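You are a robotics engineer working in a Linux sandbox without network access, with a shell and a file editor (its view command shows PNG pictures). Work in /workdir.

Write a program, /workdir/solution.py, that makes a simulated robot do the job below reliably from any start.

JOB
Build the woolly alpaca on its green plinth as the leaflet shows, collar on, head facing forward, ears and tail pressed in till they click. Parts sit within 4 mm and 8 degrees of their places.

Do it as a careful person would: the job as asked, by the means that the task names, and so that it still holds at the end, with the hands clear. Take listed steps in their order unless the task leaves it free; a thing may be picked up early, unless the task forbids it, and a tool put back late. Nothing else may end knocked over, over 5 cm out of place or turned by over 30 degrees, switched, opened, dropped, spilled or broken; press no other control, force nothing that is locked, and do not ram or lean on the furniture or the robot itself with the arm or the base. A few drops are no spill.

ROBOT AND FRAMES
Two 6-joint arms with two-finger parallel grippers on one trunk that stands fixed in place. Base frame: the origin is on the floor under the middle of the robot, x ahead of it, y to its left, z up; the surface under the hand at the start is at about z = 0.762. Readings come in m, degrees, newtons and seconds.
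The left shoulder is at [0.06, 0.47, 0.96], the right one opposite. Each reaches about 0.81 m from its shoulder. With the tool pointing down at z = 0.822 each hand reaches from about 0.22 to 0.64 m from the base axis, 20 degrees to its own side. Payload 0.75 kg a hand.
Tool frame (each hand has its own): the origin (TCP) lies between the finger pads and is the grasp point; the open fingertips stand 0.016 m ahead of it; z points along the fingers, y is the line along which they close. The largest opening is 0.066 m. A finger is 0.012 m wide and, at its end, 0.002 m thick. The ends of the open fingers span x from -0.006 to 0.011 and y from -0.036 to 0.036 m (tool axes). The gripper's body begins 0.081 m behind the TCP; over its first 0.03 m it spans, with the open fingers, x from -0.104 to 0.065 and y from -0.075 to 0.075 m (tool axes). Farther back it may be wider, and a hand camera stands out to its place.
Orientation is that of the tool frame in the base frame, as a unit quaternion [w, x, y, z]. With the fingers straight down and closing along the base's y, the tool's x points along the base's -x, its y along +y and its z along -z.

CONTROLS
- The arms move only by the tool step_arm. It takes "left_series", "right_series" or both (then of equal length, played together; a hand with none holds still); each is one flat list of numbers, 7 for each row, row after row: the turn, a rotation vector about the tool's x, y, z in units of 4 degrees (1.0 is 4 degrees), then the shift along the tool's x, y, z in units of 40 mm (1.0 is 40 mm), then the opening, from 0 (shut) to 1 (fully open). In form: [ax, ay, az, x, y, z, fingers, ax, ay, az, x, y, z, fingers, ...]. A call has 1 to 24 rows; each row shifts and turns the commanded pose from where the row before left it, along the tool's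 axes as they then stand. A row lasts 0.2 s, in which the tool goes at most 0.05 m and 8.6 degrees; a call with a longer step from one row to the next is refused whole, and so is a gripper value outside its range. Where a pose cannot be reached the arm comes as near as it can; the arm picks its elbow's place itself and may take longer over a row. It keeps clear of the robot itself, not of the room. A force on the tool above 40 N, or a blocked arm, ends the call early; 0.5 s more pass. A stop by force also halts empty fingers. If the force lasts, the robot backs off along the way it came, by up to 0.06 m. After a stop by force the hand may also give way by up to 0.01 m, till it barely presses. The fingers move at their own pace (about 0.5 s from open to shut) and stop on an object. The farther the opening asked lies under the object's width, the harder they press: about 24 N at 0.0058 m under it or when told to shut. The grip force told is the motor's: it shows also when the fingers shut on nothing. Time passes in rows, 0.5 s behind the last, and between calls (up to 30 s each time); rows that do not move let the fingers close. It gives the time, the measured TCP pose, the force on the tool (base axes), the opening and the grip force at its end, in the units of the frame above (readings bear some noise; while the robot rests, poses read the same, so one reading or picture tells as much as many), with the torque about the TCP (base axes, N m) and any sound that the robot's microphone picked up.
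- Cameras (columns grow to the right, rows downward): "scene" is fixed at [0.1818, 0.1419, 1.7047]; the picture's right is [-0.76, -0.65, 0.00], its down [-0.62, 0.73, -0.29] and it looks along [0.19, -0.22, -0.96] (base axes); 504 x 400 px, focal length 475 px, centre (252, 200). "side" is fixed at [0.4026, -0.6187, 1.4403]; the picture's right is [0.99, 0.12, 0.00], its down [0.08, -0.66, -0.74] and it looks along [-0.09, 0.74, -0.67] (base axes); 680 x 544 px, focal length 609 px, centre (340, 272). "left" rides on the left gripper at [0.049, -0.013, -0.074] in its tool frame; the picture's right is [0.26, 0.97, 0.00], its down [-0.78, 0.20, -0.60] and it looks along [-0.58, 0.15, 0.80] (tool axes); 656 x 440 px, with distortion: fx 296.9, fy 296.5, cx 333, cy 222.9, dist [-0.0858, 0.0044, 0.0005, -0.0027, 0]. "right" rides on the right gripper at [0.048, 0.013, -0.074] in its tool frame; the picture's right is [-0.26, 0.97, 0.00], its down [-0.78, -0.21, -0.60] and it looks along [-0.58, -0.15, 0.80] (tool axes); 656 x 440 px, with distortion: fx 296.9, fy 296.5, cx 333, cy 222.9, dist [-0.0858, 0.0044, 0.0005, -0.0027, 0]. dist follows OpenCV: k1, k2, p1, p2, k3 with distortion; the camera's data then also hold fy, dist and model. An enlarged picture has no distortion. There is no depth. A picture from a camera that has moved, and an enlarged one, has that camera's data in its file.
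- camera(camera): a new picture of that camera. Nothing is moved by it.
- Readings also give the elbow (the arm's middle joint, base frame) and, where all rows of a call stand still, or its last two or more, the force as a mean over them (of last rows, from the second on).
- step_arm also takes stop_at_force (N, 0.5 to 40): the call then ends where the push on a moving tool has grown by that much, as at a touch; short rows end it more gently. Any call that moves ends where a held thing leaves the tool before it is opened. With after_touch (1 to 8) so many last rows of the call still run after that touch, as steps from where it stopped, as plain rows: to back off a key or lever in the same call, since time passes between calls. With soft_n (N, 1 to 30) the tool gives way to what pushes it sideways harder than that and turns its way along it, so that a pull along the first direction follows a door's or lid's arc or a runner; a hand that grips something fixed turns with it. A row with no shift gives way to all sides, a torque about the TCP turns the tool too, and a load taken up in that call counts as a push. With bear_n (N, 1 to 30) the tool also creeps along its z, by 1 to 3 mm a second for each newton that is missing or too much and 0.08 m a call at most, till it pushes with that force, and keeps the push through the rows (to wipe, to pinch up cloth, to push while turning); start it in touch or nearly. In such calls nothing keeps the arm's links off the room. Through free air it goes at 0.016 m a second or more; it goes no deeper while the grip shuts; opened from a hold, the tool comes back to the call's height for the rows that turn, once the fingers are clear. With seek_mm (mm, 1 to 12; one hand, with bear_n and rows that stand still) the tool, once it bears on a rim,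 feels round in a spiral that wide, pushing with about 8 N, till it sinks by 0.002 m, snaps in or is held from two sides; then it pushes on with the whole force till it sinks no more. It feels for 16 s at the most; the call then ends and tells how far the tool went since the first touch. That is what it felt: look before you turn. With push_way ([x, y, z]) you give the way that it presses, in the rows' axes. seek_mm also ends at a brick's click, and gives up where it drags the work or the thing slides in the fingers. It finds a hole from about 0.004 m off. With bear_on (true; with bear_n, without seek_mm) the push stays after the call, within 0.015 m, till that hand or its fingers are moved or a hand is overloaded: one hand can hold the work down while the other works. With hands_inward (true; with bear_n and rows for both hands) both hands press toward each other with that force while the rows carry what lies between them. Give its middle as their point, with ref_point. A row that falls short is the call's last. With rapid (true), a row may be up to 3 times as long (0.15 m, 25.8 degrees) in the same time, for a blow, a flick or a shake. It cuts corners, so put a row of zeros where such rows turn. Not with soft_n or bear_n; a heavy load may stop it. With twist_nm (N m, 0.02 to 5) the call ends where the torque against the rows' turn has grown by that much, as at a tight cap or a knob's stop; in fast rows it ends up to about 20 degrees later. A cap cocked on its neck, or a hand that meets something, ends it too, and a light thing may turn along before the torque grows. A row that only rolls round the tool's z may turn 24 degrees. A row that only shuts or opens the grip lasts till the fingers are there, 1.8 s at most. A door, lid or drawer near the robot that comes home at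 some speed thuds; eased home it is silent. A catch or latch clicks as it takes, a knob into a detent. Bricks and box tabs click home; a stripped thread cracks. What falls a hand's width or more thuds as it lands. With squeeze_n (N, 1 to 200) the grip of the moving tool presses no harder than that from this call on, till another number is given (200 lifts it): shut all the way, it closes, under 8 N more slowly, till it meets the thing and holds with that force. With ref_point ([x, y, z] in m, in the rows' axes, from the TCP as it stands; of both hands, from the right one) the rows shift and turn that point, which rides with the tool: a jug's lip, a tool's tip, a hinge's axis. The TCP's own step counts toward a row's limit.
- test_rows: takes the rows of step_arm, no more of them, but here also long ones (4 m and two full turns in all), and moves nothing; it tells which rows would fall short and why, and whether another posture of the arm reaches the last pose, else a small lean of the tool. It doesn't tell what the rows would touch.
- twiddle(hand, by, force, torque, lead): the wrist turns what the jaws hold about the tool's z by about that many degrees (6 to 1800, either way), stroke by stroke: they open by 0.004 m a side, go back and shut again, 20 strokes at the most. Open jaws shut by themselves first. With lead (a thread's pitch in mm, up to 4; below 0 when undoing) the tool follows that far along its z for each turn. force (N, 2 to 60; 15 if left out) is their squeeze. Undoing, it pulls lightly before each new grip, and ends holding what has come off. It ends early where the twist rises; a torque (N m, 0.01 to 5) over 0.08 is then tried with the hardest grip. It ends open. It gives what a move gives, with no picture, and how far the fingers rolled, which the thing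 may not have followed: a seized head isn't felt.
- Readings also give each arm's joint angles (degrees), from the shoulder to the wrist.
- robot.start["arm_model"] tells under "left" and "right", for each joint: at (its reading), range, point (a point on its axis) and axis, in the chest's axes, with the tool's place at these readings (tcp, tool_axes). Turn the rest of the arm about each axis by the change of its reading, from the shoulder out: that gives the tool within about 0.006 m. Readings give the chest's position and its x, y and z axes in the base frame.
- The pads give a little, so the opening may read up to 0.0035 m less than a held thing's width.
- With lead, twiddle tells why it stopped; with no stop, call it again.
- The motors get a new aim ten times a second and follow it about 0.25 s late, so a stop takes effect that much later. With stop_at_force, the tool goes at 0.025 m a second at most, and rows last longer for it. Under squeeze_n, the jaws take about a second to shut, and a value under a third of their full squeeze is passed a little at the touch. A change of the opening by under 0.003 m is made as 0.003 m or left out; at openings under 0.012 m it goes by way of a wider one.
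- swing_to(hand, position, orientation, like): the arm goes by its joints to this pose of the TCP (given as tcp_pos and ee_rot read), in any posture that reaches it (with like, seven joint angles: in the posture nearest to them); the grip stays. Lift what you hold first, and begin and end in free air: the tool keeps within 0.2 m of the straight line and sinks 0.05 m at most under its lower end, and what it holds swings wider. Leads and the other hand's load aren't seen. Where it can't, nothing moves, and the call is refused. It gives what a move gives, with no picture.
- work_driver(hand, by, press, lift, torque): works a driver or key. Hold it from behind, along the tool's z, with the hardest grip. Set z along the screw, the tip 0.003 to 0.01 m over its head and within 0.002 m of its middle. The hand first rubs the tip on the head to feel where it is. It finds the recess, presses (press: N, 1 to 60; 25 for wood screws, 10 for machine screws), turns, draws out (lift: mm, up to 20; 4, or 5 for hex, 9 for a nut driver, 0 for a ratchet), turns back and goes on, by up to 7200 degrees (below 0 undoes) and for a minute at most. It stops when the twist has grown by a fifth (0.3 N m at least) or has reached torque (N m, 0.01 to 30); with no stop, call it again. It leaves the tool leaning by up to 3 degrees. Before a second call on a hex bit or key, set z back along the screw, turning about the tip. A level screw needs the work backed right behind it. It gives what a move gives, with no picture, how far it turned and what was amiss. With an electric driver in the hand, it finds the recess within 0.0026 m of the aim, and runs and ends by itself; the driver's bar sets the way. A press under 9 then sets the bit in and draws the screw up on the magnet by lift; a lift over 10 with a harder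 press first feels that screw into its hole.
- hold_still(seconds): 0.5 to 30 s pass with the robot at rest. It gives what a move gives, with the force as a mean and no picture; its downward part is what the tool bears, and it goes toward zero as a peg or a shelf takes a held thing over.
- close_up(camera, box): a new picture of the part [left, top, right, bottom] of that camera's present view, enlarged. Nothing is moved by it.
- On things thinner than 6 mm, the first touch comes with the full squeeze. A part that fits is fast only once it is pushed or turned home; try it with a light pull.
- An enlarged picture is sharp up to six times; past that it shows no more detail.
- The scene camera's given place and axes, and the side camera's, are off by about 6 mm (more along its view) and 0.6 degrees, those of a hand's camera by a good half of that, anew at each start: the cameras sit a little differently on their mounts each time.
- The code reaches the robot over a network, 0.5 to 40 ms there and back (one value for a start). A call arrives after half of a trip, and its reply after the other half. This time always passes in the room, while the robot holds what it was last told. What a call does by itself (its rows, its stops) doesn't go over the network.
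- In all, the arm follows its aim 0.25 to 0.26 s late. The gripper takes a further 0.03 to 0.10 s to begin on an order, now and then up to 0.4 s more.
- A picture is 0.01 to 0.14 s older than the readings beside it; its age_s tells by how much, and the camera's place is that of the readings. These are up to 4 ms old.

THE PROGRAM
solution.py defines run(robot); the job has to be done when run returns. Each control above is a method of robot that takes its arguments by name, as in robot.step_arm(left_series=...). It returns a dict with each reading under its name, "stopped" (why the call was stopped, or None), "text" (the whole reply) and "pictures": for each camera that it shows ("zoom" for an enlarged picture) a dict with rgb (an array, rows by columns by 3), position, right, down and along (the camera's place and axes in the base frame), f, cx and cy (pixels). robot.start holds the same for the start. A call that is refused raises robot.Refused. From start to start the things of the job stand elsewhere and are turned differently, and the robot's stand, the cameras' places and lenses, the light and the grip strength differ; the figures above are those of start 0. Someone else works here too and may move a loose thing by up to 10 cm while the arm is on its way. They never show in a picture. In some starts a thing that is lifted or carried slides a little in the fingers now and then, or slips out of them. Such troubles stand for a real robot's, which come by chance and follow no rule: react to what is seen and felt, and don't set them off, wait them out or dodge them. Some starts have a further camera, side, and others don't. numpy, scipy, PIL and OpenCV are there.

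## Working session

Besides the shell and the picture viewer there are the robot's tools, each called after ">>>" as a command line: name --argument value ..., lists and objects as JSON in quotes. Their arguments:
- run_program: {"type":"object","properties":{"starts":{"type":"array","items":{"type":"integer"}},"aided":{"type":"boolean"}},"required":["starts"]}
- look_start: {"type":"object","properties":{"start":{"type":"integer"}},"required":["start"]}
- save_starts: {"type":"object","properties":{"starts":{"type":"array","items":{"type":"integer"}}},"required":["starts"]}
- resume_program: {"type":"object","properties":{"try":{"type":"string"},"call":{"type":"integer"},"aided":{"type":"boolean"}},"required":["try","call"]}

Start 0 reads:
clock: 0.0
left_tcp_pos: [0.3374, 0.1019, 0.9783]
left_ee_rot: [-0.004, 0.002, 1.0, 0.006]
left_ft_force: [-0.1, 0.2, 0.3]
left_moment: [0.04, -0.01, -0.01]
left_gripper_width: 0.0659
left_grip_force: 0.0
left_joint angles: [53.0, 21.8, 0.0, 75.5, 0.0, 83.6, 52.7]
left_elbow: [0.16, 0.3371, 1.2161]
right_tcp_pos: [0.3293, -0.1267, 1.0469]
right_ee_rot: [-0.004, -0.002, 1.0, -0.007]
right_ft_force: [-0.3, -0.3, 0.1]
right_moment: [0.01, 0.03, -0.02]
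right_gripper_width: 0.0659
right_grip_force: 0.1
right_joint angles: [51.9, 16.0, 0.0, 71.2, 0.0, 93.8, 51.7]
right_elbow: [0.1458, -0.3599, 1.232]
chest position: [-0.0, -0.0003, 0.96]
chest axes: [[1.0, 0.0, 0.0], [0.0, 1.0, 0.0], [0.0, 0.0, 1.0]]
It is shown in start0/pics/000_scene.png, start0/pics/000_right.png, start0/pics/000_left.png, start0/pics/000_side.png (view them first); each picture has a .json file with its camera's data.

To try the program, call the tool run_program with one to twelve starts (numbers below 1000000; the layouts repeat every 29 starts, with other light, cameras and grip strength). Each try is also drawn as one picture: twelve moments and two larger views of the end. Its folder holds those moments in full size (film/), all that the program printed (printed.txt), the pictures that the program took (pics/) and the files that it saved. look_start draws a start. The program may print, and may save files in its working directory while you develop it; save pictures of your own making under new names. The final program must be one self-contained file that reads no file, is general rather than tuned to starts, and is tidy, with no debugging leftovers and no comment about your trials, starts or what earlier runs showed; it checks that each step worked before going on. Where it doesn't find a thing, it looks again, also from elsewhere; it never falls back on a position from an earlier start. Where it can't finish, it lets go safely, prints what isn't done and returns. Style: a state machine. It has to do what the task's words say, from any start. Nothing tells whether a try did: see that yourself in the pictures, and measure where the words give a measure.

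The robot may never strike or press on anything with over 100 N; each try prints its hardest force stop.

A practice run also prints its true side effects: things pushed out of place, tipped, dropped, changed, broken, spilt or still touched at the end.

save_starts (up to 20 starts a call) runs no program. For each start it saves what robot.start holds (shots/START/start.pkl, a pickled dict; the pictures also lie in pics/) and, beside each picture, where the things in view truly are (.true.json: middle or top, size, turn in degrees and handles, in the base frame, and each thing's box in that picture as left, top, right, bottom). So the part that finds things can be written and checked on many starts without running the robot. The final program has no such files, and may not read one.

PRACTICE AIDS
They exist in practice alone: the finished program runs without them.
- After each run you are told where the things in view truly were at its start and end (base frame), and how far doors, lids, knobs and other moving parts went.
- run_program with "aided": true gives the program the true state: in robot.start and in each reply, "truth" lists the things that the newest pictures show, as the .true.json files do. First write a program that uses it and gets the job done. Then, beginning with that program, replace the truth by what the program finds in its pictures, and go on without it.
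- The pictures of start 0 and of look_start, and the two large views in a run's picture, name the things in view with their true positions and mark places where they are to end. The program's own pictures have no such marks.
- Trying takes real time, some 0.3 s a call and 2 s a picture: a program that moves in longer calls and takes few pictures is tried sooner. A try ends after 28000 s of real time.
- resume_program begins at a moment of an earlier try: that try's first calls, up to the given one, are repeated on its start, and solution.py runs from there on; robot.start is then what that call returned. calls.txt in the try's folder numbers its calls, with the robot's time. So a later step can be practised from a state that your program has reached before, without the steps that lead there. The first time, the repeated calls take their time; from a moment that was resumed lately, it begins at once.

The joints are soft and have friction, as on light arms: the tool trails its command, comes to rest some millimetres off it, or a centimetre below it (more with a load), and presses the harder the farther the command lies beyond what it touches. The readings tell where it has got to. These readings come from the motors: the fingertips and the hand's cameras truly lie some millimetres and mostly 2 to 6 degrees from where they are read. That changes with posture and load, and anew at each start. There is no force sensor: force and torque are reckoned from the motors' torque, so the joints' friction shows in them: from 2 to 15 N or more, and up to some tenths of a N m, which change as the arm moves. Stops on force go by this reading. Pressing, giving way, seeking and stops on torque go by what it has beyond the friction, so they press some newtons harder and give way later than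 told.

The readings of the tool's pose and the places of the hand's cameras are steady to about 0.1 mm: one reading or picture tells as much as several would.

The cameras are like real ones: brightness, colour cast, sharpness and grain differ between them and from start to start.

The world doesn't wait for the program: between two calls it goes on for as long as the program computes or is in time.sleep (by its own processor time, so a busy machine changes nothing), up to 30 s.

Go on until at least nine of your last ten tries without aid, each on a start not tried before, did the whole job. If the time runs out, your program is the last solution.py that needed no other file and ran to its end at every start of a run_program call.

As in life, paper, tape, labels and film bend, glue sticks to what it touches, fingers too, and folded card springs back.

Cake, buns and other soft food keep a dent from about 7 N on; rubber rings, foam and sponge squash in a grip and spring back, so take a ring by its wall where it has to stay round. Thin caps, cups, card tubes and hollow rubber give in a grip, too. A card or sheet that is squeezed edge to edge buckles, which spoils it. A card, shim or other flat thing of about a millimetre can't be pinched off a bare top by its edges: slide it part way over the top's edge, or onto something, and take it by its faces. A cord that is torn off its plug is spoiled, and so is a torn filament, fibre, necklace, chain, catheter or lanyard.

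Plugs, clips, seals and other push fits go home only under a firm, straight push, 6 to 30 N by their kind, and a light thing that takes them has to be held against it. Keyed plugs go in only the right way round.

```bash
cd /workdir; ls -laR . | head -60; cat start0/pics/*.json; nproc; free -g; python3 -V; python3 -c "import cv2, numpy, scipy; print(cv2.__version__, numpy.__version__, scipy.__version__)"; pip list 2>/dev/null
```

```text
.:
total 16
drwxr-xr-x  4 agent agent 4096 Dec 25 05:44 .
drwxr-xr-x 22 root  root  4096 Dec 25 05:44 ..
drwxr-xr-x  2 agent agent 4096 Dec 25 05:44 pics
drwxr-xr-x  3 agent agent 4096 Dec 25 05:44 start0

./pics:
total 8
drwxr-xr-x 2 agent agent 4096 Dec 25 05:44 .
drwxr-xr-x 4 agent agent 4096 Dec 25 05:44 ..

./start0:
total 12
drwxr-xr-x 3 agent agent 4096 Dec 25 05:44 .
drwxr-xr-x 4 agent agent 4096 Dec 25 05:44 ..
drwxr-xr-x 2 agent agent 4096 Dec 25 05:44 pics

./start0/pics:
total 1492
drwxr-xr-x 2 agent agent   4096 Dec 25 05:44 .
drwxr-xr-x 3 agent agent   4096 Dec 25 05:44 ..
-rw-r--r-- 1 agent agent    277 Jan  1  1970 000_left.json
-rw-r--r-- 1 agent agent 354436 Jan  1  1970 000_left.png
-rw-r--r-- 1 agent agent    278 Jan  1  1970 000_right.json
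-rw-r--r-- 1 agent agent 356402 Jan  1  1970 000_right.png
-rw-r--r-- 1 agent agent    199 Jan  1  1970 000_scene.json
-rw-r--r-- 1 agent agent 286537 Jan  1  1970 000_scene.png
-rw-r--r-- 1 agent agent    196 Jan  1  1970 000_side.json
-rw-r--r-- 1 agent agent 498156 Jan  1  1970 000_side.png
{"position": [0.2893, 0.0874, 1.0526], "right": [-0.2513, 0.9678, 0.0149], "down": [0.7816, 0.1938, 0.5929], "along": [0.5709, 0.1607, -0.8052], "f": 296.9, "cx": 333.0, "cy": 222.9, "fy": 296.5, "dist": [-0.0858, 0.0044, 0.0005, -0.0027, 0], "model": "radial", "age_s": 0.046}{"position": [0.2815, -0.113, 1.1204], "right": [0.2533, 0.9673, -0.0151], "down": [0.7816, -0.1954, 0.5924], "along": [0.5701, -0.1618, -0.8055], "f": 296.9, "cx": 333.0, "cy": 222.9, "fy": 296.5, "dist": [-0.0858, 0.0044, 0.0005, -0.0027, 0], "model": "radial", "age_s": 0.04}{"position": [0.1818, 0.1419, 1.7047], "right": [-0.7632, -0.6462, 0.0], "down": [-0.6183, 0.7302, -0.2907], "along": [0.1879, -0.2219, -0.9568], "f": 475.1, "cx": 252.0, "cy": 200.0, "age_s": 0.055}{"position": [0.4026, -0.6187, 1.4403], "right": [0.9926, 0.1218, 0.0], "down": [0.0814, -0.663, -0.7442], "along": [-0.0906, 0.7386, -0.668], "f": 609.2, "cx": 340.0, "cy": 272.0, "age_s": 0.063}2
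               total        used        free      shared  buff/cache   available
Mem:               3           0           3           0           0           3
Swap:              0           0           0
Python 3.13.15
4.12.0 2.3.5 1.16.1
```

View /workdir/start0/pics/000_scene.png

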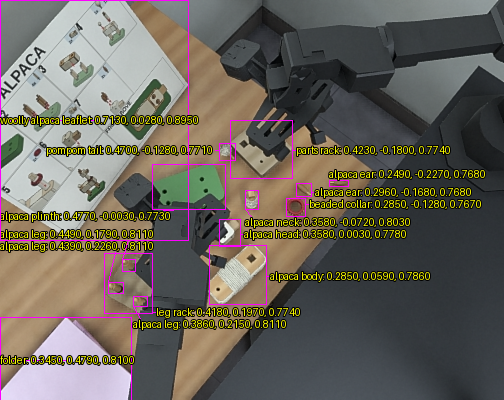

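View /workdir/start0/pics/000_side.png

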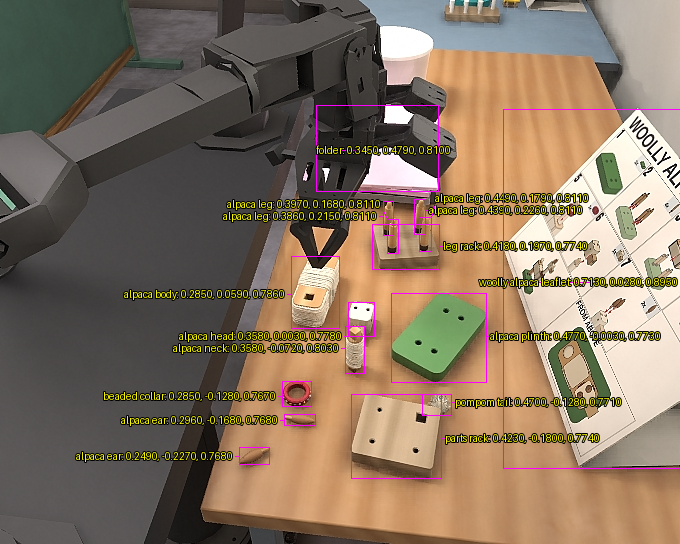

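View /workdir/start0/pics/000_left.png

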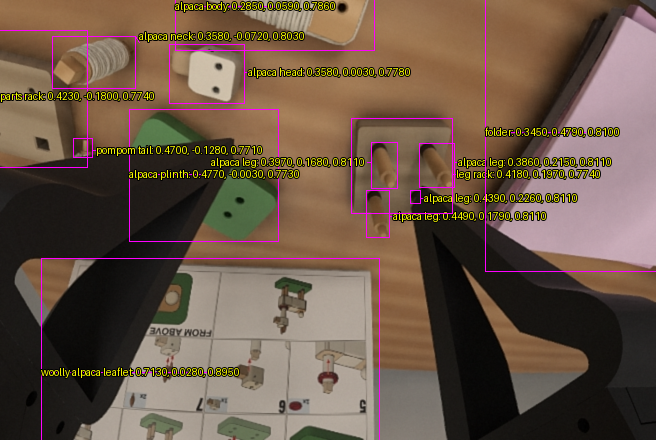

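View /workdir/start0/pics/000_right.png

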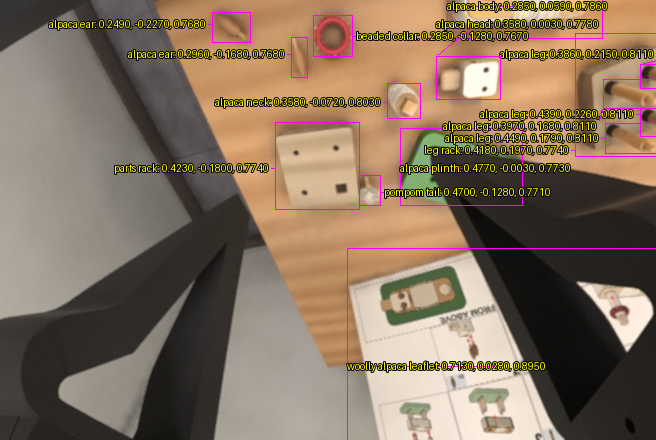

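>>> save_starts --starts '[0,1,2,3,4,5,6,7,8,9,10,11,12,13,14,15,16,17,18,19]'

```text
shots/0: start.pkl, pics/000_scene.true.json, pics/000_right.true.json, pics/000_left.true.json, pics/000_side.true.json
shots/1: start.pkl, pics/000_scene.true.json, pics/000_right.true.json, pics/000_left.true.json, pics/000_side.true.json
shots/2: start.pkl, pics/000_scene.true.json, pics/000_right.true.json, pics/000_left.true.json, pics/000_side.true.json
shots/3: start.pkl, pics/000_scene.true.json, pics/000_right.true.json, pics/000_left.true.json, pics/000_side.true.json
shots/4: start.pkl, pics/000_scene.true.json, pics/000_right.true.json, pics/000_left.true.json, pics/000_side.true.json
shots/5: start.pkl, pics/000_scene.true.json, pics/000_right.true.json, pics/000_left.true.json, pics/000_side.true.json
shots/6: start.pkl, pics/000_scene.true.json, pics/000_right.true.json, pics/000_left.true.json, pics/000_side.true.json
shots/7: start.pkl, pics/000_scene.true.json, pics/000_right.true.json, pics/000_left.true.json, pics/000_side.true.json
shots/8: start.pkl, pics/000_scene.true.json, pics/000_right.true.json, pics/000_left.true.json, pics/000_side.true.json
shots/9: start.pkl, pics/000_scene.true.json, pics/000_right.true.json, pics/000_left.true.json, pics/000_side.true.json
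shots/10: start.pkl, pics/000_scene.true.json, pics/000_right.true.json, pics/000_left.true.json, pics/000_side.true.json
shots/11: start.pkl, pics/000_scene.true.json, pics/000_right.true.json, pics/000_left.true.json, pics/000_side.true.json
shots/12: start.pkl, pics/000_scene.true.json, pics/000_right.true.json, pics/000_left.true.json, pics/000_side.true.json
shots/13: start.pkl, pics/000_scene.true.json, pics/000_right.true.json, pics/000_left.true.json, pics/000_side.true.json
shots/14: start.pkl, pics/000_scene.true.json, pics/000_right.true.json, pics/000_left.true.json, pics/000_side.true.json
shots/15: start.pkl, pics/000_scene.true.json, pics/000_right.true.json, pics/000_left.true.json, pics/000_side.true.json
shots/16: start.pkl, pics/000_scene.true.json, pics/000_right.true.json, pics/000_left.true.json, pics/000_side.true.json
shots/17: start.pkl, pics/000_scene.true.json, pics/000_right.true.json, pics/000_left.true.json, pics/000_side.true.json
shots/18: start.pkl, pics/000_scene.true.json, pics/000_right.true.json, pics/000_left.true.json, pics/000_side.true.json
shots/19: start.pkl, pics/000_scene.true.json, pics/000_right.true.json, pics/000_left.true.json, pics/000_side.true.json
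```

>>> look_start --start 1

```text
clock: 0.0
left_tcp_pos: [0.3236, 0.1403, 1.0637]
left_ee_rot: [-0.004, 0.002, 1.0, 0.006]
left_ft_force: [-0.9, -0.3, 0.7]
left_moment: [0.02, -0.01, -0.01]
left_gripper_width: 0.0661
left_grip_force: 0.0
left_joint angles: [51.3, 13.2, 0.0, 72.1, 0.0, 95.6, 51.1]
left_elbow: [0.139, 0.3711, 1.2389]
right_tcp_pos: [0.3356, -0.1073, 1.0247]
right_ee_rot: [-0.005, -0.002, 1.0, -0.006]
right_ft_force: [0.0, -0.9, 0.8]
right_moment: [-0.03, -0.03, 0.01]
right_gripper_width: 0.0661
right_grip_force: 0.0
right_joint angles: [52.7, 20.0, 0.0, 69.4, 0.1, 91.5, 52.5]
right_elbow: [0.156, -0.3439, 1.2211]
chest position: [-0.0001, -0.0001, 0.9601]
chest axes: [[1.0, 0.0, 0.0], [0.0, 1.0, 0.0], [0.0, 0.0, 1.0]]
pictures: runs/002_start1/pics/000_scene.png, runs/002_start1/pics/000_right.png, runs/002_start1/pics/000_left.png, runs/002_start1/pics/000_side.png
```

>>> save_starts --starts '[20,21,22,23,24,25,26,27,28,29,30,31,32,33]'

```text
shots/20: start.pkl, pics/000_scene.true.json, pics/000_right.true.json, pics/000_left.true.json, pics/000_side.true.json
shots/21: start.pkl, pics/000_scene.true.json, pics/000_right.true.json, pics/000_left.true.json, pics/000_side.true.json
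shots/22: start.pkl, pics/000_scene.true.json, pics/000_right.true.json, pics/000_left.true.json, pics/000_side.true.json
shots/23: start.pkl, pics/000_scene.true.json, pics/000_right.true.json, pics/000_left.true.json, pics/000_side.true.json
shots/24: start.pkl, pics/000_scene.true.json, pics/000_right.true.json, pics/000_left.true.json, pics/000_side.true.json
shots/25: start.pkl, pics/000_scene.true.json, pics/000_right.true.json, pics/000_left.true.json, pics/000_side.true.json
shots/26: start.pkl, pics/000_scene.true.json, pics/000_right.true.json, pics/000_left.true.json, pics/000_side.true.json
shots/27: start.pkl, pics/000_scene.true.json, pics/000_right.true.json, pics/000_left.true.json, pics/000_side.true.json
shots/28: start.pkl, pics/000_scene.true.json, pics/000_right.true.json, pics/000_left.true.json, pics/000_side.true.json
shots/29: start.pkl, pics/000_scene.true.json, pics/000_right.true.json, pics/000_left.true.json, pics/000_side.true.json
shots/30: start.pkl, pics/000_scene.true.json, pics/000_right.true.json, pics/000_left.true.json, pics/000_side.true.json
shots/31: start.pkl, pics/000_scene.true.json, pics/000_right.true.json, pics/000_left.true.json, pics/000_side.true.json
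shots/32: start.pkl, pics/000_scene.true.json, pics/000_right.true.json, pics/000_left.true.json, pics/000_side.true.json
shots/33: start.pkl, pics/000_scene.true.json, pics/000_right.true.json, pics/000_left.true.json, pics/000_side.true.json
```

```bash
cd /workdir; ls shots/0 shots/0/pics; python3 -m json.tool shots/0/pics/000_side.true.json | head -150; python3 -c "
import pickle
d=pickle.load(open('shots/0/start.pkl','rb'))
for k,v in d.items():
    if k=='pictures':
        for c,p in v.items(): print(c,{a:(b if a!='rgb' else b.shape) for a,b in p.items()})
    else: print(k,':',v)
"
```

```text
shots/0:
pics
start.pkl

shots/0/pics:
000_left.json
000_left.png
000_left.true.json
000_right.json
000_right.png
000_right.true.json
000_scene.json
000_scene.png
000_scene.true.json
000_side.json
000_side.png
000_side.true.json
{
    "time_s": 0.0,
    "things": [
        {
            "name": "alpaca plinth",
            "centre": [
                0.477,
                -0.003,
                0.773
            ],
            "size": [
                0.15,
                0.084,
                0.022
            ],
            "yaw": 60.0,
            "tilt": 0,
            "foot_top_z": [
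                0.762,
                0.784
            ],
            "box": [
                391,
                293,
                486,
                382
            ]
        },
        {
            "name": "alpaca leg",
            "centre": [
                0.386,
                0.215,
                0.811
            ],
            "size": [
                0.015,
                0.015,
                0.08
            ],
            "yaw": -77.0,
            "tilt": 0,
            "foot_top_z": [
                0.771,
                0.851
            ],
            "box": [
                383,
                201,
                393,
                235
            ]
        },
        {
            "name": "alpaca leg",
            "centre": [
                0.439,
                0.226,
                0.811
            ],
            "size": [
                0.015,
                0.015,
                0.08
            ],
            "yaw": -77.0,
            "tilt": 0,
            "foot_top_z": [
                0.771,
                0.851
            ],
            "box": [
                414,
                199,
                425,
                234
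            ]
        },
        {
            "name": "alpaca leg",
            "centre": [
                0.397,
                0.168,
                0.811
            ],
            "size": [
                0.015,
                0.015,
                0.08
            ],
            "yaw": -77.0,
            "tilt": 0,
            "foot_top_z": [
                0.771,
                0.851
            ],
            "box": [
                387,
                219,
                398,
                253
            ]
        },
        {
            "name": "alpaca leg",
            "centre": [
                0.449,
                0.179,
                0.811
            ],
            "size": [
                0.015,
                0.015,
                0.08
            ],
            "yaw": -77.0,
            "tilt": 0,
            "foot_top_z": [
                0.771,
                0.851
            ],
            "box": [
                419,
                217,
                431,
                251
            ]
        },
        {
            "name": "alpaca body",
            "centre": [
                0.285,
                0.059,
                0.786
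            ],
            "size": [
                0.125,
                0.052,
                0.049
            ],
            "yaw": -97.0,
            "tilt": 0,
            "foot_top_z": [
                0.762,
                0.811
            ],
            "box": [
                291,
                256,
                339,
stopped : None
text : clock: 0.0
left_tcp_pos: [0.3374, 0.1019, 0.9783]
left_ee_rot: [-0.004, 0.002, 1.0, 0.006]
left_ft_force: [-0.1, 0.2, 0.3]
left_moment: [0.04, -0.01, -0.01]
left_gripper_width: 0.0659
left_grip_force: 0.0
left_joint angles: [53.0, 21.8, 0.0, 75.5, 0.0, 83.6, 52.7]
left_elbow: [0.16, 0.3371, 1.2161]
right_tcp_pos: [0.3293, -0.1267, 1.0469]
right_ee_rot: [-0.004, -0.002, 1.0, -0.007]
right_ft_force: [-0.3, -0.3, 0.1]
right_moment: [0.01, 0.03, -0.02]
right_gripper_width: 0.0659
right_grip_force: 0.1
right_joint angles: [51.9, 16.0, 0.0, 71.2, 0.0, 93.8, 51.7]
right_elbow: [0.1458, -0.3599, 1.232]
chest position: [-0.0, -0.0003, 0.96]
chest axes: [[1.0, 0.0, 0.0], [0.0, 1.0, 0.0], [0.0, 0.0, 1.0]]
clock : 0.0
left_tcp_pos : [0.3374, 0.1019, 0.9783]
left_ee_rot : [-0.004, 0.002, 1.0, 0.006]
left_ft_force : [-0.1, 0.2, 0.3]
left_moment : [0.04, -0.01, -0.01]
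left_gripper_width : 0.0659
left_grip_force : 0.0
left_joint angles : [53.0, 21.8, 0.0, 75.5, 0.0, 83.6, 52.7]
left_elbow : [0.16, 0.3371, 1.2161]
right_tcp_pos : [0.3293, -0.1267, 1.0469]
right_ee_rot : [-0.004, -0.002, 1.0, -0.007]
right_ft_force : [-0.3, -0.3, 0.1]
right_moment : [0.01, 0.03, -0.02]
right_gripper_width : 0.0659
right_grip_force : 0.1
right_joint angles : [51.9, 16.0, 0.0, 71.2, 0.0, 93.8, 51.7]
right_elbow : [0.1458, -0.3599, 1.232]
chest position : [-0.0, -0.0003, 0.96]
chest axes : [[1.0, 0.0, 0.0], [0.0, 1.0, 0.0], [0.0, 0.0, 1.0]]
scene {'position': array([0.1818, 0.1419, 1.7047]), 'right': array([-0.7632, -0.6462,  0.    ]), 'down': array([-0.6183,  0.7302, -0.2907]), 'along': array([ 0.1879, -0.2219, -0.9568]), 'f': 475.1, 'cx': 252.0, 'cy': 200.0, 'age_s': 0.055, 'rgb': (400, 504, 3)}
right {'position': array([ 0.2815, -0.113 ,  1.1204]), 'right': array([ 0.2533,  0.9673, -0.0151]), 'down': array([ 0.7816, -0.1954,  0.5924]), 'along': array([ 0.5701, -0.1618, -0.8055]), 'f': 296.9, 'cx': 333.0, 'cy': 222.9, 'fy': 296.5, 'dist': array([-0.0858,  0.0044,  0.0005, -0.0027,  0.    ]), 'model': 'radial', 'age_s': 0.04, 'rgb': (440, 656, 3)}
left {'position': array([0.2893, 0.0874, 1.0526]), 'right': array([-0.2513,  0.9678,  0.0149]), 'down': array([0.7816, 0.1938, 0.5929]), 'along': array([ 0.5709,  0.1607, -0.8052]), 'f': 296.9, 'cx': 333.0, 'cy': 222.9, 'fy': 296.5, 'dist': array([-0.0858,  0.0044,  0.0005, -0.0027,  0.    ]), 'model': 'radial', 'age_s': 0.046, 'rgb': (440, 656, 3)}
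side {'position': array([ 0.4026, -0.6187,  1.4403]), 'right': array([0.9926, 0.1218, 0.    ]), 'down': array([ 0.0814, -0.663 , -0.7442]), 'along': array([-0.0906,  0.7386, -0.668 ]), 'f': 609.2, 'cx': 340.0, 'cy': 272.0, 'age_s': 0.063, 'rgb': (544, 680, 3)}
arm_model : {'left': {'at': [53.01, 21.79, 0.0, 75.55, 0.0, 83.59, 52.71], 'range': [[-175.0, 175.0], [-104.0, 70.0], [0.0, 0.0], [2.0, 178.0], [-175.0, 175.0], [-105.0, 126.0], [-175.0, 175.0]], 'point': [[0.06, 0.47, -0.048], [0.06, 0.47, 0.0], [0.06, 0.47, 0.0], [0.1603, 0.3369, 0.2565], [0.2796, 0.1784, 0.2309], [0.3393, 0.0992, 0.2181], [0.3383, 0.1006, 0.1134]], 'axis': [[0.0, 0.0, -1.0], [0.7987, 0.6017, 0.0], [0.0, 0.0, 0.0], [0.7987, 0.6017, 0.0], [-0.5968, 0.7922, 0.1277], [0.7987, 0.6017, 0.0], [0.0097, -0.0129, 0.9999]], 'slides': [False, False, False, False, False, False, False], 'tcp': [0.3375, 0.1018, 0.0184], 'tool_axes': [[-1.0, 0.0044, 0.009], [0.0045, 0.9999, 0.0128], [-0.0089, 0.0129, -0.9999]]}, 'right': {'at': [51.92, 16.02, 0.0, 71.17, -0.03, 93.79, 51.68], 'range': [[-175.0, 175.0], [-104.0, 70.0], [0.0, 0.0], [2.0, 178.0], [-175.0, 175.0], [-105.0, 126.0], [-175.0, 175.0]], 'point': [[0.06, -0.47, -0.0481], [0.06, -0.47, 0.0], [0.06, -0.47, 0.0], [0.1464, -0.3598, 0.2719], [0.2696, -0.2025, 0.2817], [0.3312, -0.1239, 0.2866], [0.3301, -0.1253, 0.1819]], 'axis': [[0.0, 0.0, 1.0], [-0.7872, 0.6167, 0.0], [0.0, 0.0, 0.0], [-0.7872, 0.6167, 0.0], [0.616, 0.7862, 0.049], [-0.7871, 0.6168, -0.0005], [-0.0102, -0.0137, -0.9999]], 'slides': [False, False, False, False, False, False, False], 'tcp': [0.3292, -0.1267, 0.0869], 'tool_axes': [[-1.0, -0.0033, 0.0094], [-0.0034, 0.9999, -0.0137], [-0.0094, -0.0137, -0.9999]]}}
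```

View /workdir/runs/002_start1/pics/000_side.png

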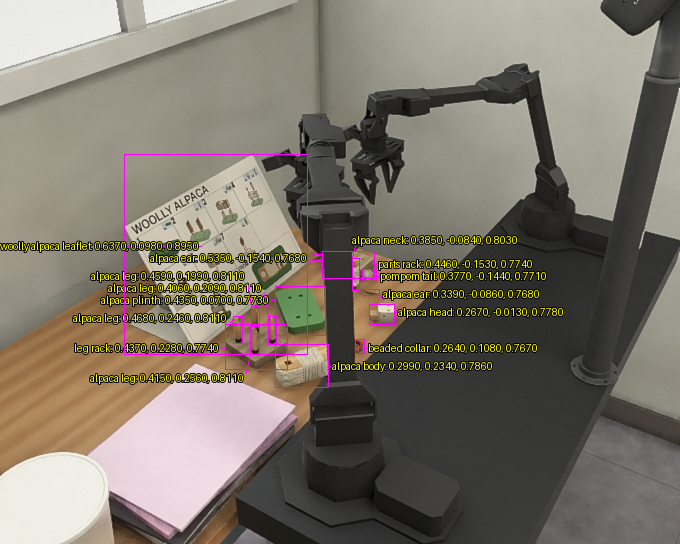

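```bash
cd /workdir; cat > tab.py <<'E'
import json,glob,pickle
def things(s):
    out={}
    for c in ['scene','side','left','right']:
        try: d=json.load(open(f'shots/{s}/pics/000_{c}.true.json'))
        except: continue
        for t in d['things']:
            out[(t['name'],tuple(t['centre']))]=t
    return list(out.values()),d
if __name__=='__main__':
  for s in range(0,4):
    T,d=things(s)
    print('start',s,[k for k in d])
    for t in T: print('  ',{k:v for k,v in t.items() if k!='box'})
E
python3 tab.py
```

```text
start 0 ['time_s', 'things']
   {'name': 'alpaca plinth', 'centre': [0.477, -0.003, 0.773], 'size': [0.15, 0.084, 0.022], 'yaw': 60.0, 'tilt': 0, 'foot_top_z': [0.762, 0.784]}
   {'name': 'alpaca leg', 'centre': [0.386, 0.215, 0.811], 'size': [0.015, 0.015, 0.08], 'yaw': -77.0, 'tilt': 0, 'foot_top_z': [0.771, 0.851]}
   {'name': 'alpaca leg', 'centre': [0.439, 0.226, 0.811], 'size': [0.015, 0.015, 0.08], 'yaw': -77.0, 'tilt': 0, 'foot_top_z': [0.771, 0.851]}
   {'name': 'alpaca leg', 'centre': [0.397, 0.168, 0.811], 'size': [0.015, 0.015, 0.08], 'yaw': -77.0, 'tilt': 0, 'foot_top_z': [0.771, 0.851]}
   {'name': 'alpaca leg', 'centre': [0.449, 0.179, 0.811], 'size': [0.015, 0.015, 0.08], 'yaw': -77.0, 'tilt': 0, 'foot_top_z': [0.771, 0.851]}
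   {'name': 'alpaca body', 'centre': [0.285, 0.059, 0.786], 'size': [0.125, 0.052, 0.049], 'yaw': -97.0, 'tilt': 0, 'foot_top_z': [0.762, 0.811]}
   {'name': 'alpaca neck', 'centre': [0.358, -0.072, 0.803], 'size': [0.023, 0.023, 0.082], 'yaw': -38.0, 'tilt': 0, 'foot_top_z': [0.762, 0.844]}
   {'name': 'beaded collar', 'centre': [0.285, -0.128, 0.767], 'size': [0.037, 0.037, 0.011], 'yaw': -108.0, 'tilt': 0, 'foot_top_z': [0.762, 0.773]}
   {'name': 'alpaca head', 'centre': [0.358, 0.003, 0.778], 'size': [0.056, 0.034, 0.032], 'yaw': -96.0, 'tilt': 0, 'foot_top_z': [0.762, 0.794]}
   {'name': 'alpaca ear', 'centre': [0.296, -0.168, 0.768], 'size': [0.012, 0.012, 0.04], 'yaw': 88.0, 'tilt': 90, 'foot_top_z': [0.76, 0.776]}
   {'name': 'alpaca ear', 'centre': [0.249, -0.227, 0.768], 'size': [0.012, 0.012, 0.04], 'yaw': -142.0, 'tilt': 90, 'foot_top_z': [0.762, 0.774]}
   {'name': 'pompom tail', 'centre': [0.47, -0.128, 0.771], 'size': [0.024, 0.024, 0.039], 'yaw': 178.0, 'tilt': 69, 'foot_top_z': [0.753, 0.789]}
   {'name': 'leg rack', 'centre': [0.418, 0.197, 0.774], 'size': [0.09, 0.1, 0.024], 'yaw': -77.0, 'tilt': 0, 'foot_top_z': [0.762, 0.786]}
   {'name': 'parts rack', 'centre': [0.423, -0.18, 0.774], 'size': [0.09, 0.1, 0.024], 'yaw': -97.0, 'tilt': 0, 'foot_top_z': [0.762, 0.786]}
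   {'name': 'woolly alpaca leaflet', 'centre': [0.713, 0.028, 0.895], 'size': [0.42, 0.193, 0.265], 'yaw': -82.0, 'tilt': 0, 'foot_top_z': [0.762, 1.027]}
   {'name': 'folder', 'centre': [0.345, 0.479, 0.81], 'size': [0.32, 0.24, 0.008], 'yaw': -88.0, 'tilt': 0, 'foot_top_z': [0.806, 0.814]}
start 1 ['time_s', 'things']
   {'name': 'alpaca plinth', 'centre': [0.435, 0.07, 0.773], 'size': [0.15, 0.084, 0.022], 'yaw': 139.0, 'tilt': 0, 'foot_top_z': [0.762, 0.784]}
   {'name': 'alpaca leg', 'centre': [0.415, 0.256, 0.811], 'size': [0.015, 0.015, 0.08], 'yaw': -101.0, 'tilt': 0, 'foot_top_z': [0.771, 0.851]}
   {'name': 'alpaca leg', 'centre': [0.468, 0.246, 0.811], 'size': [0.015, 0.015, 0.08], 'yaw': -101.0, 'tilt': 0, 'foot_top_z': [0.771, 0.851]}
   {'name': 'alpaca leg', 'centre': [0.406, 0.209, 0.811], 'size': [0.015, 0.015, 0.08], 'yaw': -101.0, 'tilt': 0, 'foot_top_z': [0.771, 0.851]}
   {'name': 'alpaca leg', 'centre': [0.459, 0.199, 0.811], 'size': [0.015, 0.015, 0.08], 'yaw': -101.0, 'tilt': 0, 'foot_top_z': [0.771, 0.851]}
   {'name': 'alpaca body', 'centre': [0.299, 0.234, 0.786], 'size': [0.125, 0.052, 0.049], 'yaw': 58.0, 'tilt': 0, 'foot_top_z': [0.762, 0.811]}
   {'name': 'alpaca neck', 'centre': [0.385, -0.084, 0.803], 'size': [0.023, 0.023, 0.082], 'yaw': 153.0, 'tilt': 0, 'foot_top_z': [0.762, 0.844]}
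   {'name': 'beaded collar', 'centre': [0.264, 0.108, 0.767], 'size': [0.037, 0.037, 0.011], 'yaw': 146.0, 'tilt': 0, 'foot_top_z': [0.762, 0.773]}
   {'name': 'alpaca head', 'centre': [0.267, -0.013, 0.778], 'size': [0.056, 0.034, 0.032], 'yaw': 31.0, 'tilt': 0, 'foot_top_z': [0.762, 0.794]}
   {'name': 'alpaca ear', 'centre': [0.339, -0.086, 0.768], 'size': [0.012, 0.012, 0.04], 'yaw': 11.0, 'tilt': 90, 'foot_top_z': [0.762, 0.774]}
   {'name': 'alpaca ear', 'centre': [0.535, -0.154, 0.768], 'size': [0.012, 0.012, 0.04], 'yaw': 81.0, 'tilt': 90, 'foot_top_z': [0.762, 0.774]}
   {'name': 'pompom tail', 'centre': [0.377, -0.144, 0.771], 'size': [0.024, 0.024, 0.039], 'yaw': -109.0, 'tilt': 69, 'foot_top_z': [0.753, 0.789]}
   {'name': 'parts rack', 'centre': [0.446, -0.153, 0.774], 'size': [0.09, 0.1, 0.024], 'yaw': -90.0, 'tilt': 0, 'foot_top_z': [0.762, 0.786]}
   {'name': 'leg rack', 'centre': [0.437, 0.228, 0.774], 'size': [0.09, 0.1, 0.024], 'yaw': -101.0, 'tilt': 0, 'foot_top_z': [0.762, 0.786]}
   {'name': 'woolly alpaca leaflet', 'centre': [0.637, 0.098, 0.895], 'size': [0.42, 0.193, 0.265], 'yaw': -89.0, 'tilt': 0, 'foot_top_z': [0.762, 1.027]}
start 2 ['time_s', 'things']
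   {'name': 'alpaca plinth', 'centre': [0.428, -0.023, 0.773], 'size': [0.15, 0.084, 0.022], 'yaw': -94.0, 'tilt': 0, 'foot_top_z': [0.762, 0.784]}
   {'name': 'alpaca leg', 'centre': [0.462, 0.182, 0.811], 'size': [0.015, 0.015, 0.08], 'yaw': -94.0, 'tilt': 0, 'foot_top_z': [0.771, 0.851]}
   {'name': 'alpaca leg', 'centre': [0.516, 0.178, 0.811], 'size': [0.015, 0.015, 0.08], 'yaw': -94.0, 'tilt': 0, 'foot_top_z': [0.771, 0.851]}
   {'name': 'alpaca leg', 'centre': [0.459, 0.134, 0.811], 'size': [0.015, 0.015, 0.08], 'yaw': -94.0, 'tilt': 0, 'foot_top_z': [0.771, 0.851]}
   {'name': 'alpaca leg', 'centre': [0.513, 0.13, 0.811], 'size': [0.015, 0.015, 0.08], 'yaw': -94.0, 'tilt': 0, 'foot_top_z': [0.771, 0.851]}
   {'name': 'alpaca body', 'centre': [0.286, 0.132, 0.786], 'size': [0.125, 0.052, 0.049], 'yaw': 115.0, 'tilt': 0, 'foot_top_z': [0.762, 0.811]}
   {'name': 'alpaca neck', 'centre': [0.272, -0.141, 0.803], 'size': [0.023, 0.023, 0.082], 'yaw': 107.0, 'tilt': 0, 'foot_top_z': [0.762, 0.844]}
   {'name': 'beaded collar', 'centre': [0.325, -0.087, 0.767], 'size': [0.037, 0.037, 0.011], 'yaw': -176.0, 'tilt': 0, 'foot_top_z': [0.762, 0.773]}
   {'name': 'alpaca head', 'centre': [0.536, -0.198, 0.778], 'size': [0.056, 0.034, 0.032], 'yaw': -174.0, 'tilt': 0, 'foot_top_z': [0.762, 0.794]}
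   {'name': 'alpaca ear', 'centre': [0.479, -0.137, 0.768], 'size': [0.012, 0.012, 0.04], 'yaw': -64.0, 'tilt': 90, 'foot_top_z': [0.762, 0.774]}
   {'name': 'alpaca ear', 'centre': [0.54, 0.029, 0.768], 'size': [0.012, 0.012, 0.04], 'yaw': -18.0, 'tilt': 90, 'foot_top_z': [0.762, 0.774]}
   {'name': 'pompom tail', 'centre': [0.322, -0.192, 0.771], 'size': [0.024, 0.024, 0.039], 'yaw': 132.0, 'tilt': 69, 'foot_top_z': [0.753, 0.789]}
   {'name': 'parts rack', 'centre': [0.415, -0.2, 0.774], 'size': [0.09, 0.1, 0.024], 'yaw': -90.0, 'tilt': 0, 'foot_top_z': [0.762, 0.786]}
   {'name': 'leg rack', 'centre': [0.488, 0.156, 0.774], 'size': [0.09, 0.1, 0.024], 'yaw': -94.0, 'tilt': 0, 'foot_top_z': [0.762, 0.786]}
   {'name': 'folder', 'centre': [0.345, 0.479, 0.81], 'size': [0.32, 0.24, 0.008], 'yaw': -88.0, 'tilt': 0, 'foot_top_z': [0.806, 0.814]}
   {'name': 'woolly alpaca leaflet', 'centre': [0.683, -0.006, 0.895], 'size': [0.42, 0.193, 0.265], 'yaw': -91.0, 'tilt': 0, 'foot_top_z': [0.762, 1.027]}
start 3 ['time_s', 'things']
   {'name': 'alpaca plinth', 'centre': [0.438, 0.026, 0.773], 'size': [0.15, 0.084, 0.022], 'yaw': 178.0, 'tilt': 0, 'foot_top_z': [0.762, 0.784]}
   {'name': 'alpaca leg', 'centre': [0.478, 0.213, 0.811], 'size': [0.015, 0.015, 0.08], 'yaw': -119.0, 'tilt': 0, 'foot_top_z': [0.771, 0.851]}
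   {'name': 'alpaca leg', 'centre': [0.525, 0.187, 0.811], 'size': [0.015, 0.015, 0.08], 'yaw': -119.0, 'tilt': 0, 'foot_top_z': [0.771, 0.851]}
   {'name': 'alpaca leg', 'centre': [0.454, 0.171, 0.811], 'size': [0.015, 0.015, 0.08], 'yaw': -119.0, 'tilt': 0, 'foot_top_z': [0.771, 0.851]}
   {'name': 'alpaca leg', 'centre': [0.502, 0.145, 0.811], 'size': [0.015, 0.015, 0.08], 'yaw': -119.0, 'tilt': 0, 'foot_top_z': [0.771, 0.851]}
   {'name': 'alpaca body', 'centre': [0.274, 0.139, 0.786], 'size': [0.125, 0.052, 0.049], 'yaw': 60.0, 'tilt': 0, 'foot_top_z': [0.762, 0.811]}
   {'name': 'alpaca neck', 'centre': [0.313, -0.061, 0.803], 'size': [0.023, 0.023, 0.082], 'yaw': -171.0, 'tilt': 0, 'foot_top_z': [0.762, 0.844]}
   {'name': 'beaded collar', 'centre': [0.26, -0.072, 0.767], 'size': [0.037, 0.037, 0.011], 'yaw': -157.0, 'tilt': 0, 'foot_top_z': [0.762, 0.773]}
   {'name': 'alpaca head', 'centre': [0.514, -0.159, 0.778], 'size': [0.056, 0.034, 0.032], 'yaw': 66.0, 'tilt': 0, 'foot_top_z': [0.762, 0.794]}
   {'name': 'alpaca ear', 'centre': [0.42, -0.102, 0.768], 'size': [0.012, 0.012, 0.04], 'yaw': -148.0, 'tilt': 90, 'foot_top_z': [0.762, 0.774]}
   {'name': 'alpaca ear', 'centre': [0.371, -0.094, 0.768], 'size': [0.012, 0.012, 0.04], 'yaw': -2.0, 'tilt': 90, 'foot_top_z': [0.762, 0.774]}
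   {'name': 'pompom tail', 'centre': [0.239, 0.025, 0.771], 'size': [0.024, 0.024, 0.039], 'yaw': -126.0, 'tilt': 69, 'foot_top_z': [0.753, 0.789]}
   {'name': 'parts rack', 'centre': [0.415, -0.2, 0.774], 'size': [0.09, 0.1, 0.024], 'yaw': -90.0, 'tilt': 0, 'foot_top_z': [0.762, 0.786]}
   {'name': 'leg rack', 'centre': [0.49, 0.179, 0.774], 'size': [0.09, 0.1, 0.024], 'yaw': -119.0, 'tilt': 0, 'foot_top_z': [0.762, 0.786]}
   {'name': 'folder', 'centre': [0.345, 0.479, 0.81], 'size': [0.32, 0.24, 0.008], 'yaw': -88.0, 'tilt': 0, 'foot_top_z': [0.806, 0.814]}
   {'name': 'folder', 'centre': [0.345, 0.483, 0.8], 'size': [0.32, 0.24, 0.012], 'yaw': -93.0, 'tilt': 0, 'foot_top_z': [0.794, 0.806]}
```

```bash
cd /workdir; cat > tab2.py <<'E'
from tab import things
import matplotlib
E
python3 tab2.py; cat > plotlay.py <<'E'
from tab import things
import numpy as np, cv2, pickle
ims=[]
for s in range(0,30):
    T,d=things(s)
    im=np.full((330,420,3),255,np.uint8)
    def P(x,y): return (int(210-y*500),int(400-x*500+30))
    for t in T:
        n=t['name']; c=t['centre']; sz=list(t['size']); a=np.radians(t['yaw'])
        if t['tilt']>30: sz=[sz[2],sz[0]]
        R=np.array([[np.cos(a),-np.sin(a)],[np.sin(a),np.cos(a)]])
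        pts=[P(*(np.array(c[:2])+R@np.array([i*sz[0]/2,j*sz[1]/2]))) for i,j in [(1,1),(1,-1),(-1,-1),(-1,1)]]
        col={'alpaca plinth':(0,160,0),'alpaca body':(200,0,0),'beaded collar':(0,0,255),'alpaca head':(200,0,200),'alpaca ear':(0,100,200),'pompom tail':(200,200,0),'alpaca neck':(0,0,0)}.get(n,(128,128,128))
        cv2.polylines(im,[np.array(pts)],True,col,1,cv2.LINE_AA)
        cv2.line(im,P(*c[:2]),P(*(np.array(c[:2])+R@np.array([sz[0]/2,0]))),col,1)
    cv2.putText(im,str(s),(5,20),0,0.7,(0,0,0),2)
    cv2.rectangle(im,(0,0),(419,329),(0,0,0),1)
    ims.append(im)
    D=pickle.load(open(f'shots/{s}/start.pkl','rb'))
    print(s,list(D['pictures']),[(t['name'],t['tilt'],t['foot_top_z'][0]) for t in T if t['name'] not in('alpaca leg',) and (t['tilt'] not in (0,) or t['foot_top_z'][0]!=0.762) and t['name']!='folder'], set(t['name'] for t in T if 'alpaca' not in t['name'] and 'rack' not in t['name'])-{'beaded collar','pompom tail'}, len(T))
for k in range(2):
    cv2.imwrite(f'lay{k}.png',np.vstack([np.hstack(ims[k*15+r*5:k*15+r*5+5]) for r in range(3)]))
E
python3 plotlay.py
```

```text
0 ['scene', 'right', 'left', 'side'] [('alpaca ear', 90, 0.76), ('alpaca ear', 90, 0.762), ('pompom tail', 69, 0.753)] {'folder'} 16
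1 ['scene', 'right', 'left', 'side'] [('alpaca ear', 90, 0.762), ('alpaca ear', 90, 0.762), ('pompom tail', 69, 0.753)] set() 15
2 ['scene', 'right', 'left', 'side'] [('alpaca ear', 90, 0.762), ('alpaca ear', 90, 0.762), ('pompom tail', 69, 0.753)] {'folder'} 16
3 ['scene', 'right', 'left', 'side'] [('alpaca ear', 90, 0.762), ('alpaca ear', 90, 0.762), ('pompom tail', 69, 0.753)] {'folder'} 16
4 ['scene', 'right', 'left', 'side'] [('alpaca ear', 90, 0.762), ('alpaca ear', 90, 0.762), ('pompom tail', 69, 0.753)] {'folder'} 16
5 ['scene', 'right', 'left', 'side'] [('alpaca ear', 90, 0.762), ('alpaca ear', 90, 0.762), ('pompom tail', 69, 0.753)] {'folder'} 16
6 ['scene', 'right', 'left', 'side'] [('alpaca ear', 90, 0.762), ('alpaca ear', 90, 0.762), ('pompom tail', 69, 0.753)] {'folder'} 16
7 ['scene', 'right', 'left', 'side'] [('alpaca ear', 90, 0.762), ('alpaca ear', 90, 0.762), ('pompom tail', 109, 0.758)] {'folder'} 16
8 ['scene', 'right', 'left', 'side'] [('alpaca ear', 90, 0.762), ('alpaca ear', 90, 0.762), ('pompom tail', 69, 0.753)] {'folder'} 16
9 ['scene', 'right', 'left', 'side'] [('alpaca ear', 90, 0.762), ('alpaca ear', 90, 0.771), ('pompom tail', 69, 0.753)] {'folder'} 16
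10 ['scene', 'right', 'left', 'side'] [('alpaca ear', 90, 0.762), ('alpaca ear', 90, 0.762), ('pompom tail', 69, 0.753)] {'folder'} 16
11 ['scene', 'right', 'left', 'side'] [('alpaca ear', 90, 0.762), ('alpaca ear', 90, 0.762), ('pompom tail', 69, 0.753)] {'folder'} 16
12 ['scene', 'right', 'left', 'side'] [('alpaca ear', 90, 0.762), ('alpaca ear', 90, 0.76), ('pompom tail', 69, 0.753)] {'folder'} 16
13 ['scene', 'right', 'left', 'side'] [('alpaca ear', 90, 0.762), ('alpaca ear', 90, 0.762), ('pompom tail', 69, 0.753)] {'folder'} 16
14 ['scene', 'right', 'left', 'side'] [('alpaca ear', 90, 0.762), ('alpaca ear', 90, 0.762), ('pompom tail', 69, 0.753)] {'folder'} 16
15 ['scene', 'right', 'left', 'side'] [('alpaca ear', 90, 0.762), ('alpaca ear', 90, 0.762), ('pompom tail', 69, 0.753)] set() 14
16 ['scene', 'right', 'left', 'side'] [('alpaca ear', 90, 0.762), ('alpaca ear', 90, 0.762), ('pompom tail', 69, 0.753)] set() 15
17 ['scene', 'right', 'left', 'side'] [('alpaca ear', 90, 0.762), ('alpaca ear', 90, 0.762), ('pompom tail', 16, 0.767)] {'folder'} 16
18 ['scene', 'right', 'left', 'side'] [('alpaca ear', 90, 0.762), ('alpaca ear', 90, 0.762), ('pompom tail', 69, 0.753)] {'folder'} 16
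19 ['scene', 'right', 'left', 'side'] [('alpaca ear', 90, 0.762), ('alpaca ear', 90, 0.762), ('pompom tail', 69, 0.753)] {'folder'} 16
20 ['scene', 'right', 'left', 'side'] [('alpaca ear', 90, 0.762), ('alpaca ear', 90, 0.762), ('pompom tail', 69, 0.753)] set() 14
21 ['scene', 'right', 'left', 'side'] [('alpaca ear', 90, 0.762), ('alpaca ear', 90, 0.762), ('pompom tail', 69, 0.75)] set() 14
22 ['scene', 'right', 'left', 'side'] [('alpaca ear', 90, 0.762), ('alpaca ear', 90, 0.762), ('pompom tail', 69, 0.75)] {'folder'} 16
23 ['scene', 'right', 'left', 'side'] [('alpaca ear', 90, 0.762), ('alpaca ear', 90, 0.762), ('pompom tail', 69, 0.753)] set() 15
24 ['scene', 'right', 'left', 'side'] [('alpaca ear', 90, 0.762), ('alpaca ear', 90, 0.762), ('pompom tail', 69, 0.753)] set() 14
25 ['scene', 'right', 'left', 'side'] [('alpaca ear', 90, 0.762), ('alpaca ear', 90, 0.762), ('pompom tail', 69, 0.753)] {'folder'} 16
26 ['scene', 'right', 'left', 'side'] [('alpaca ear', 90, 0.762), ('alpaca ear', 90, 0.759), ('pompom tail', 69, 0.753)] set() 14
27 ['scene', 'right', 'left', 'side'] [('alpaca ear', 90, 0.762), ('alpaca ear', 90, 0.762), ('pompom tail', 69, 0.753)] {'folder'} 15
28 ['scene', 'right', 'left', 'side'] [('alpaca ear', 90, 0.762), ('alpaca ear', 90, 0.762), ('pompom tail', 69, 0.753)] set() 15
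29 ['scene', 'right', 'left', 'side'] [('alpaca ear', 90, 0.76), ('alpaca ear', 90, 0.762), ('pompom tail', 69, 0.753)] {'folder'} 16Traceback (most recent call last):
  File "/workdir/tab2.py", line 2, in <module>
    import matplotlib
ModuleNotFoundError: No module named 'matplotlib'
```

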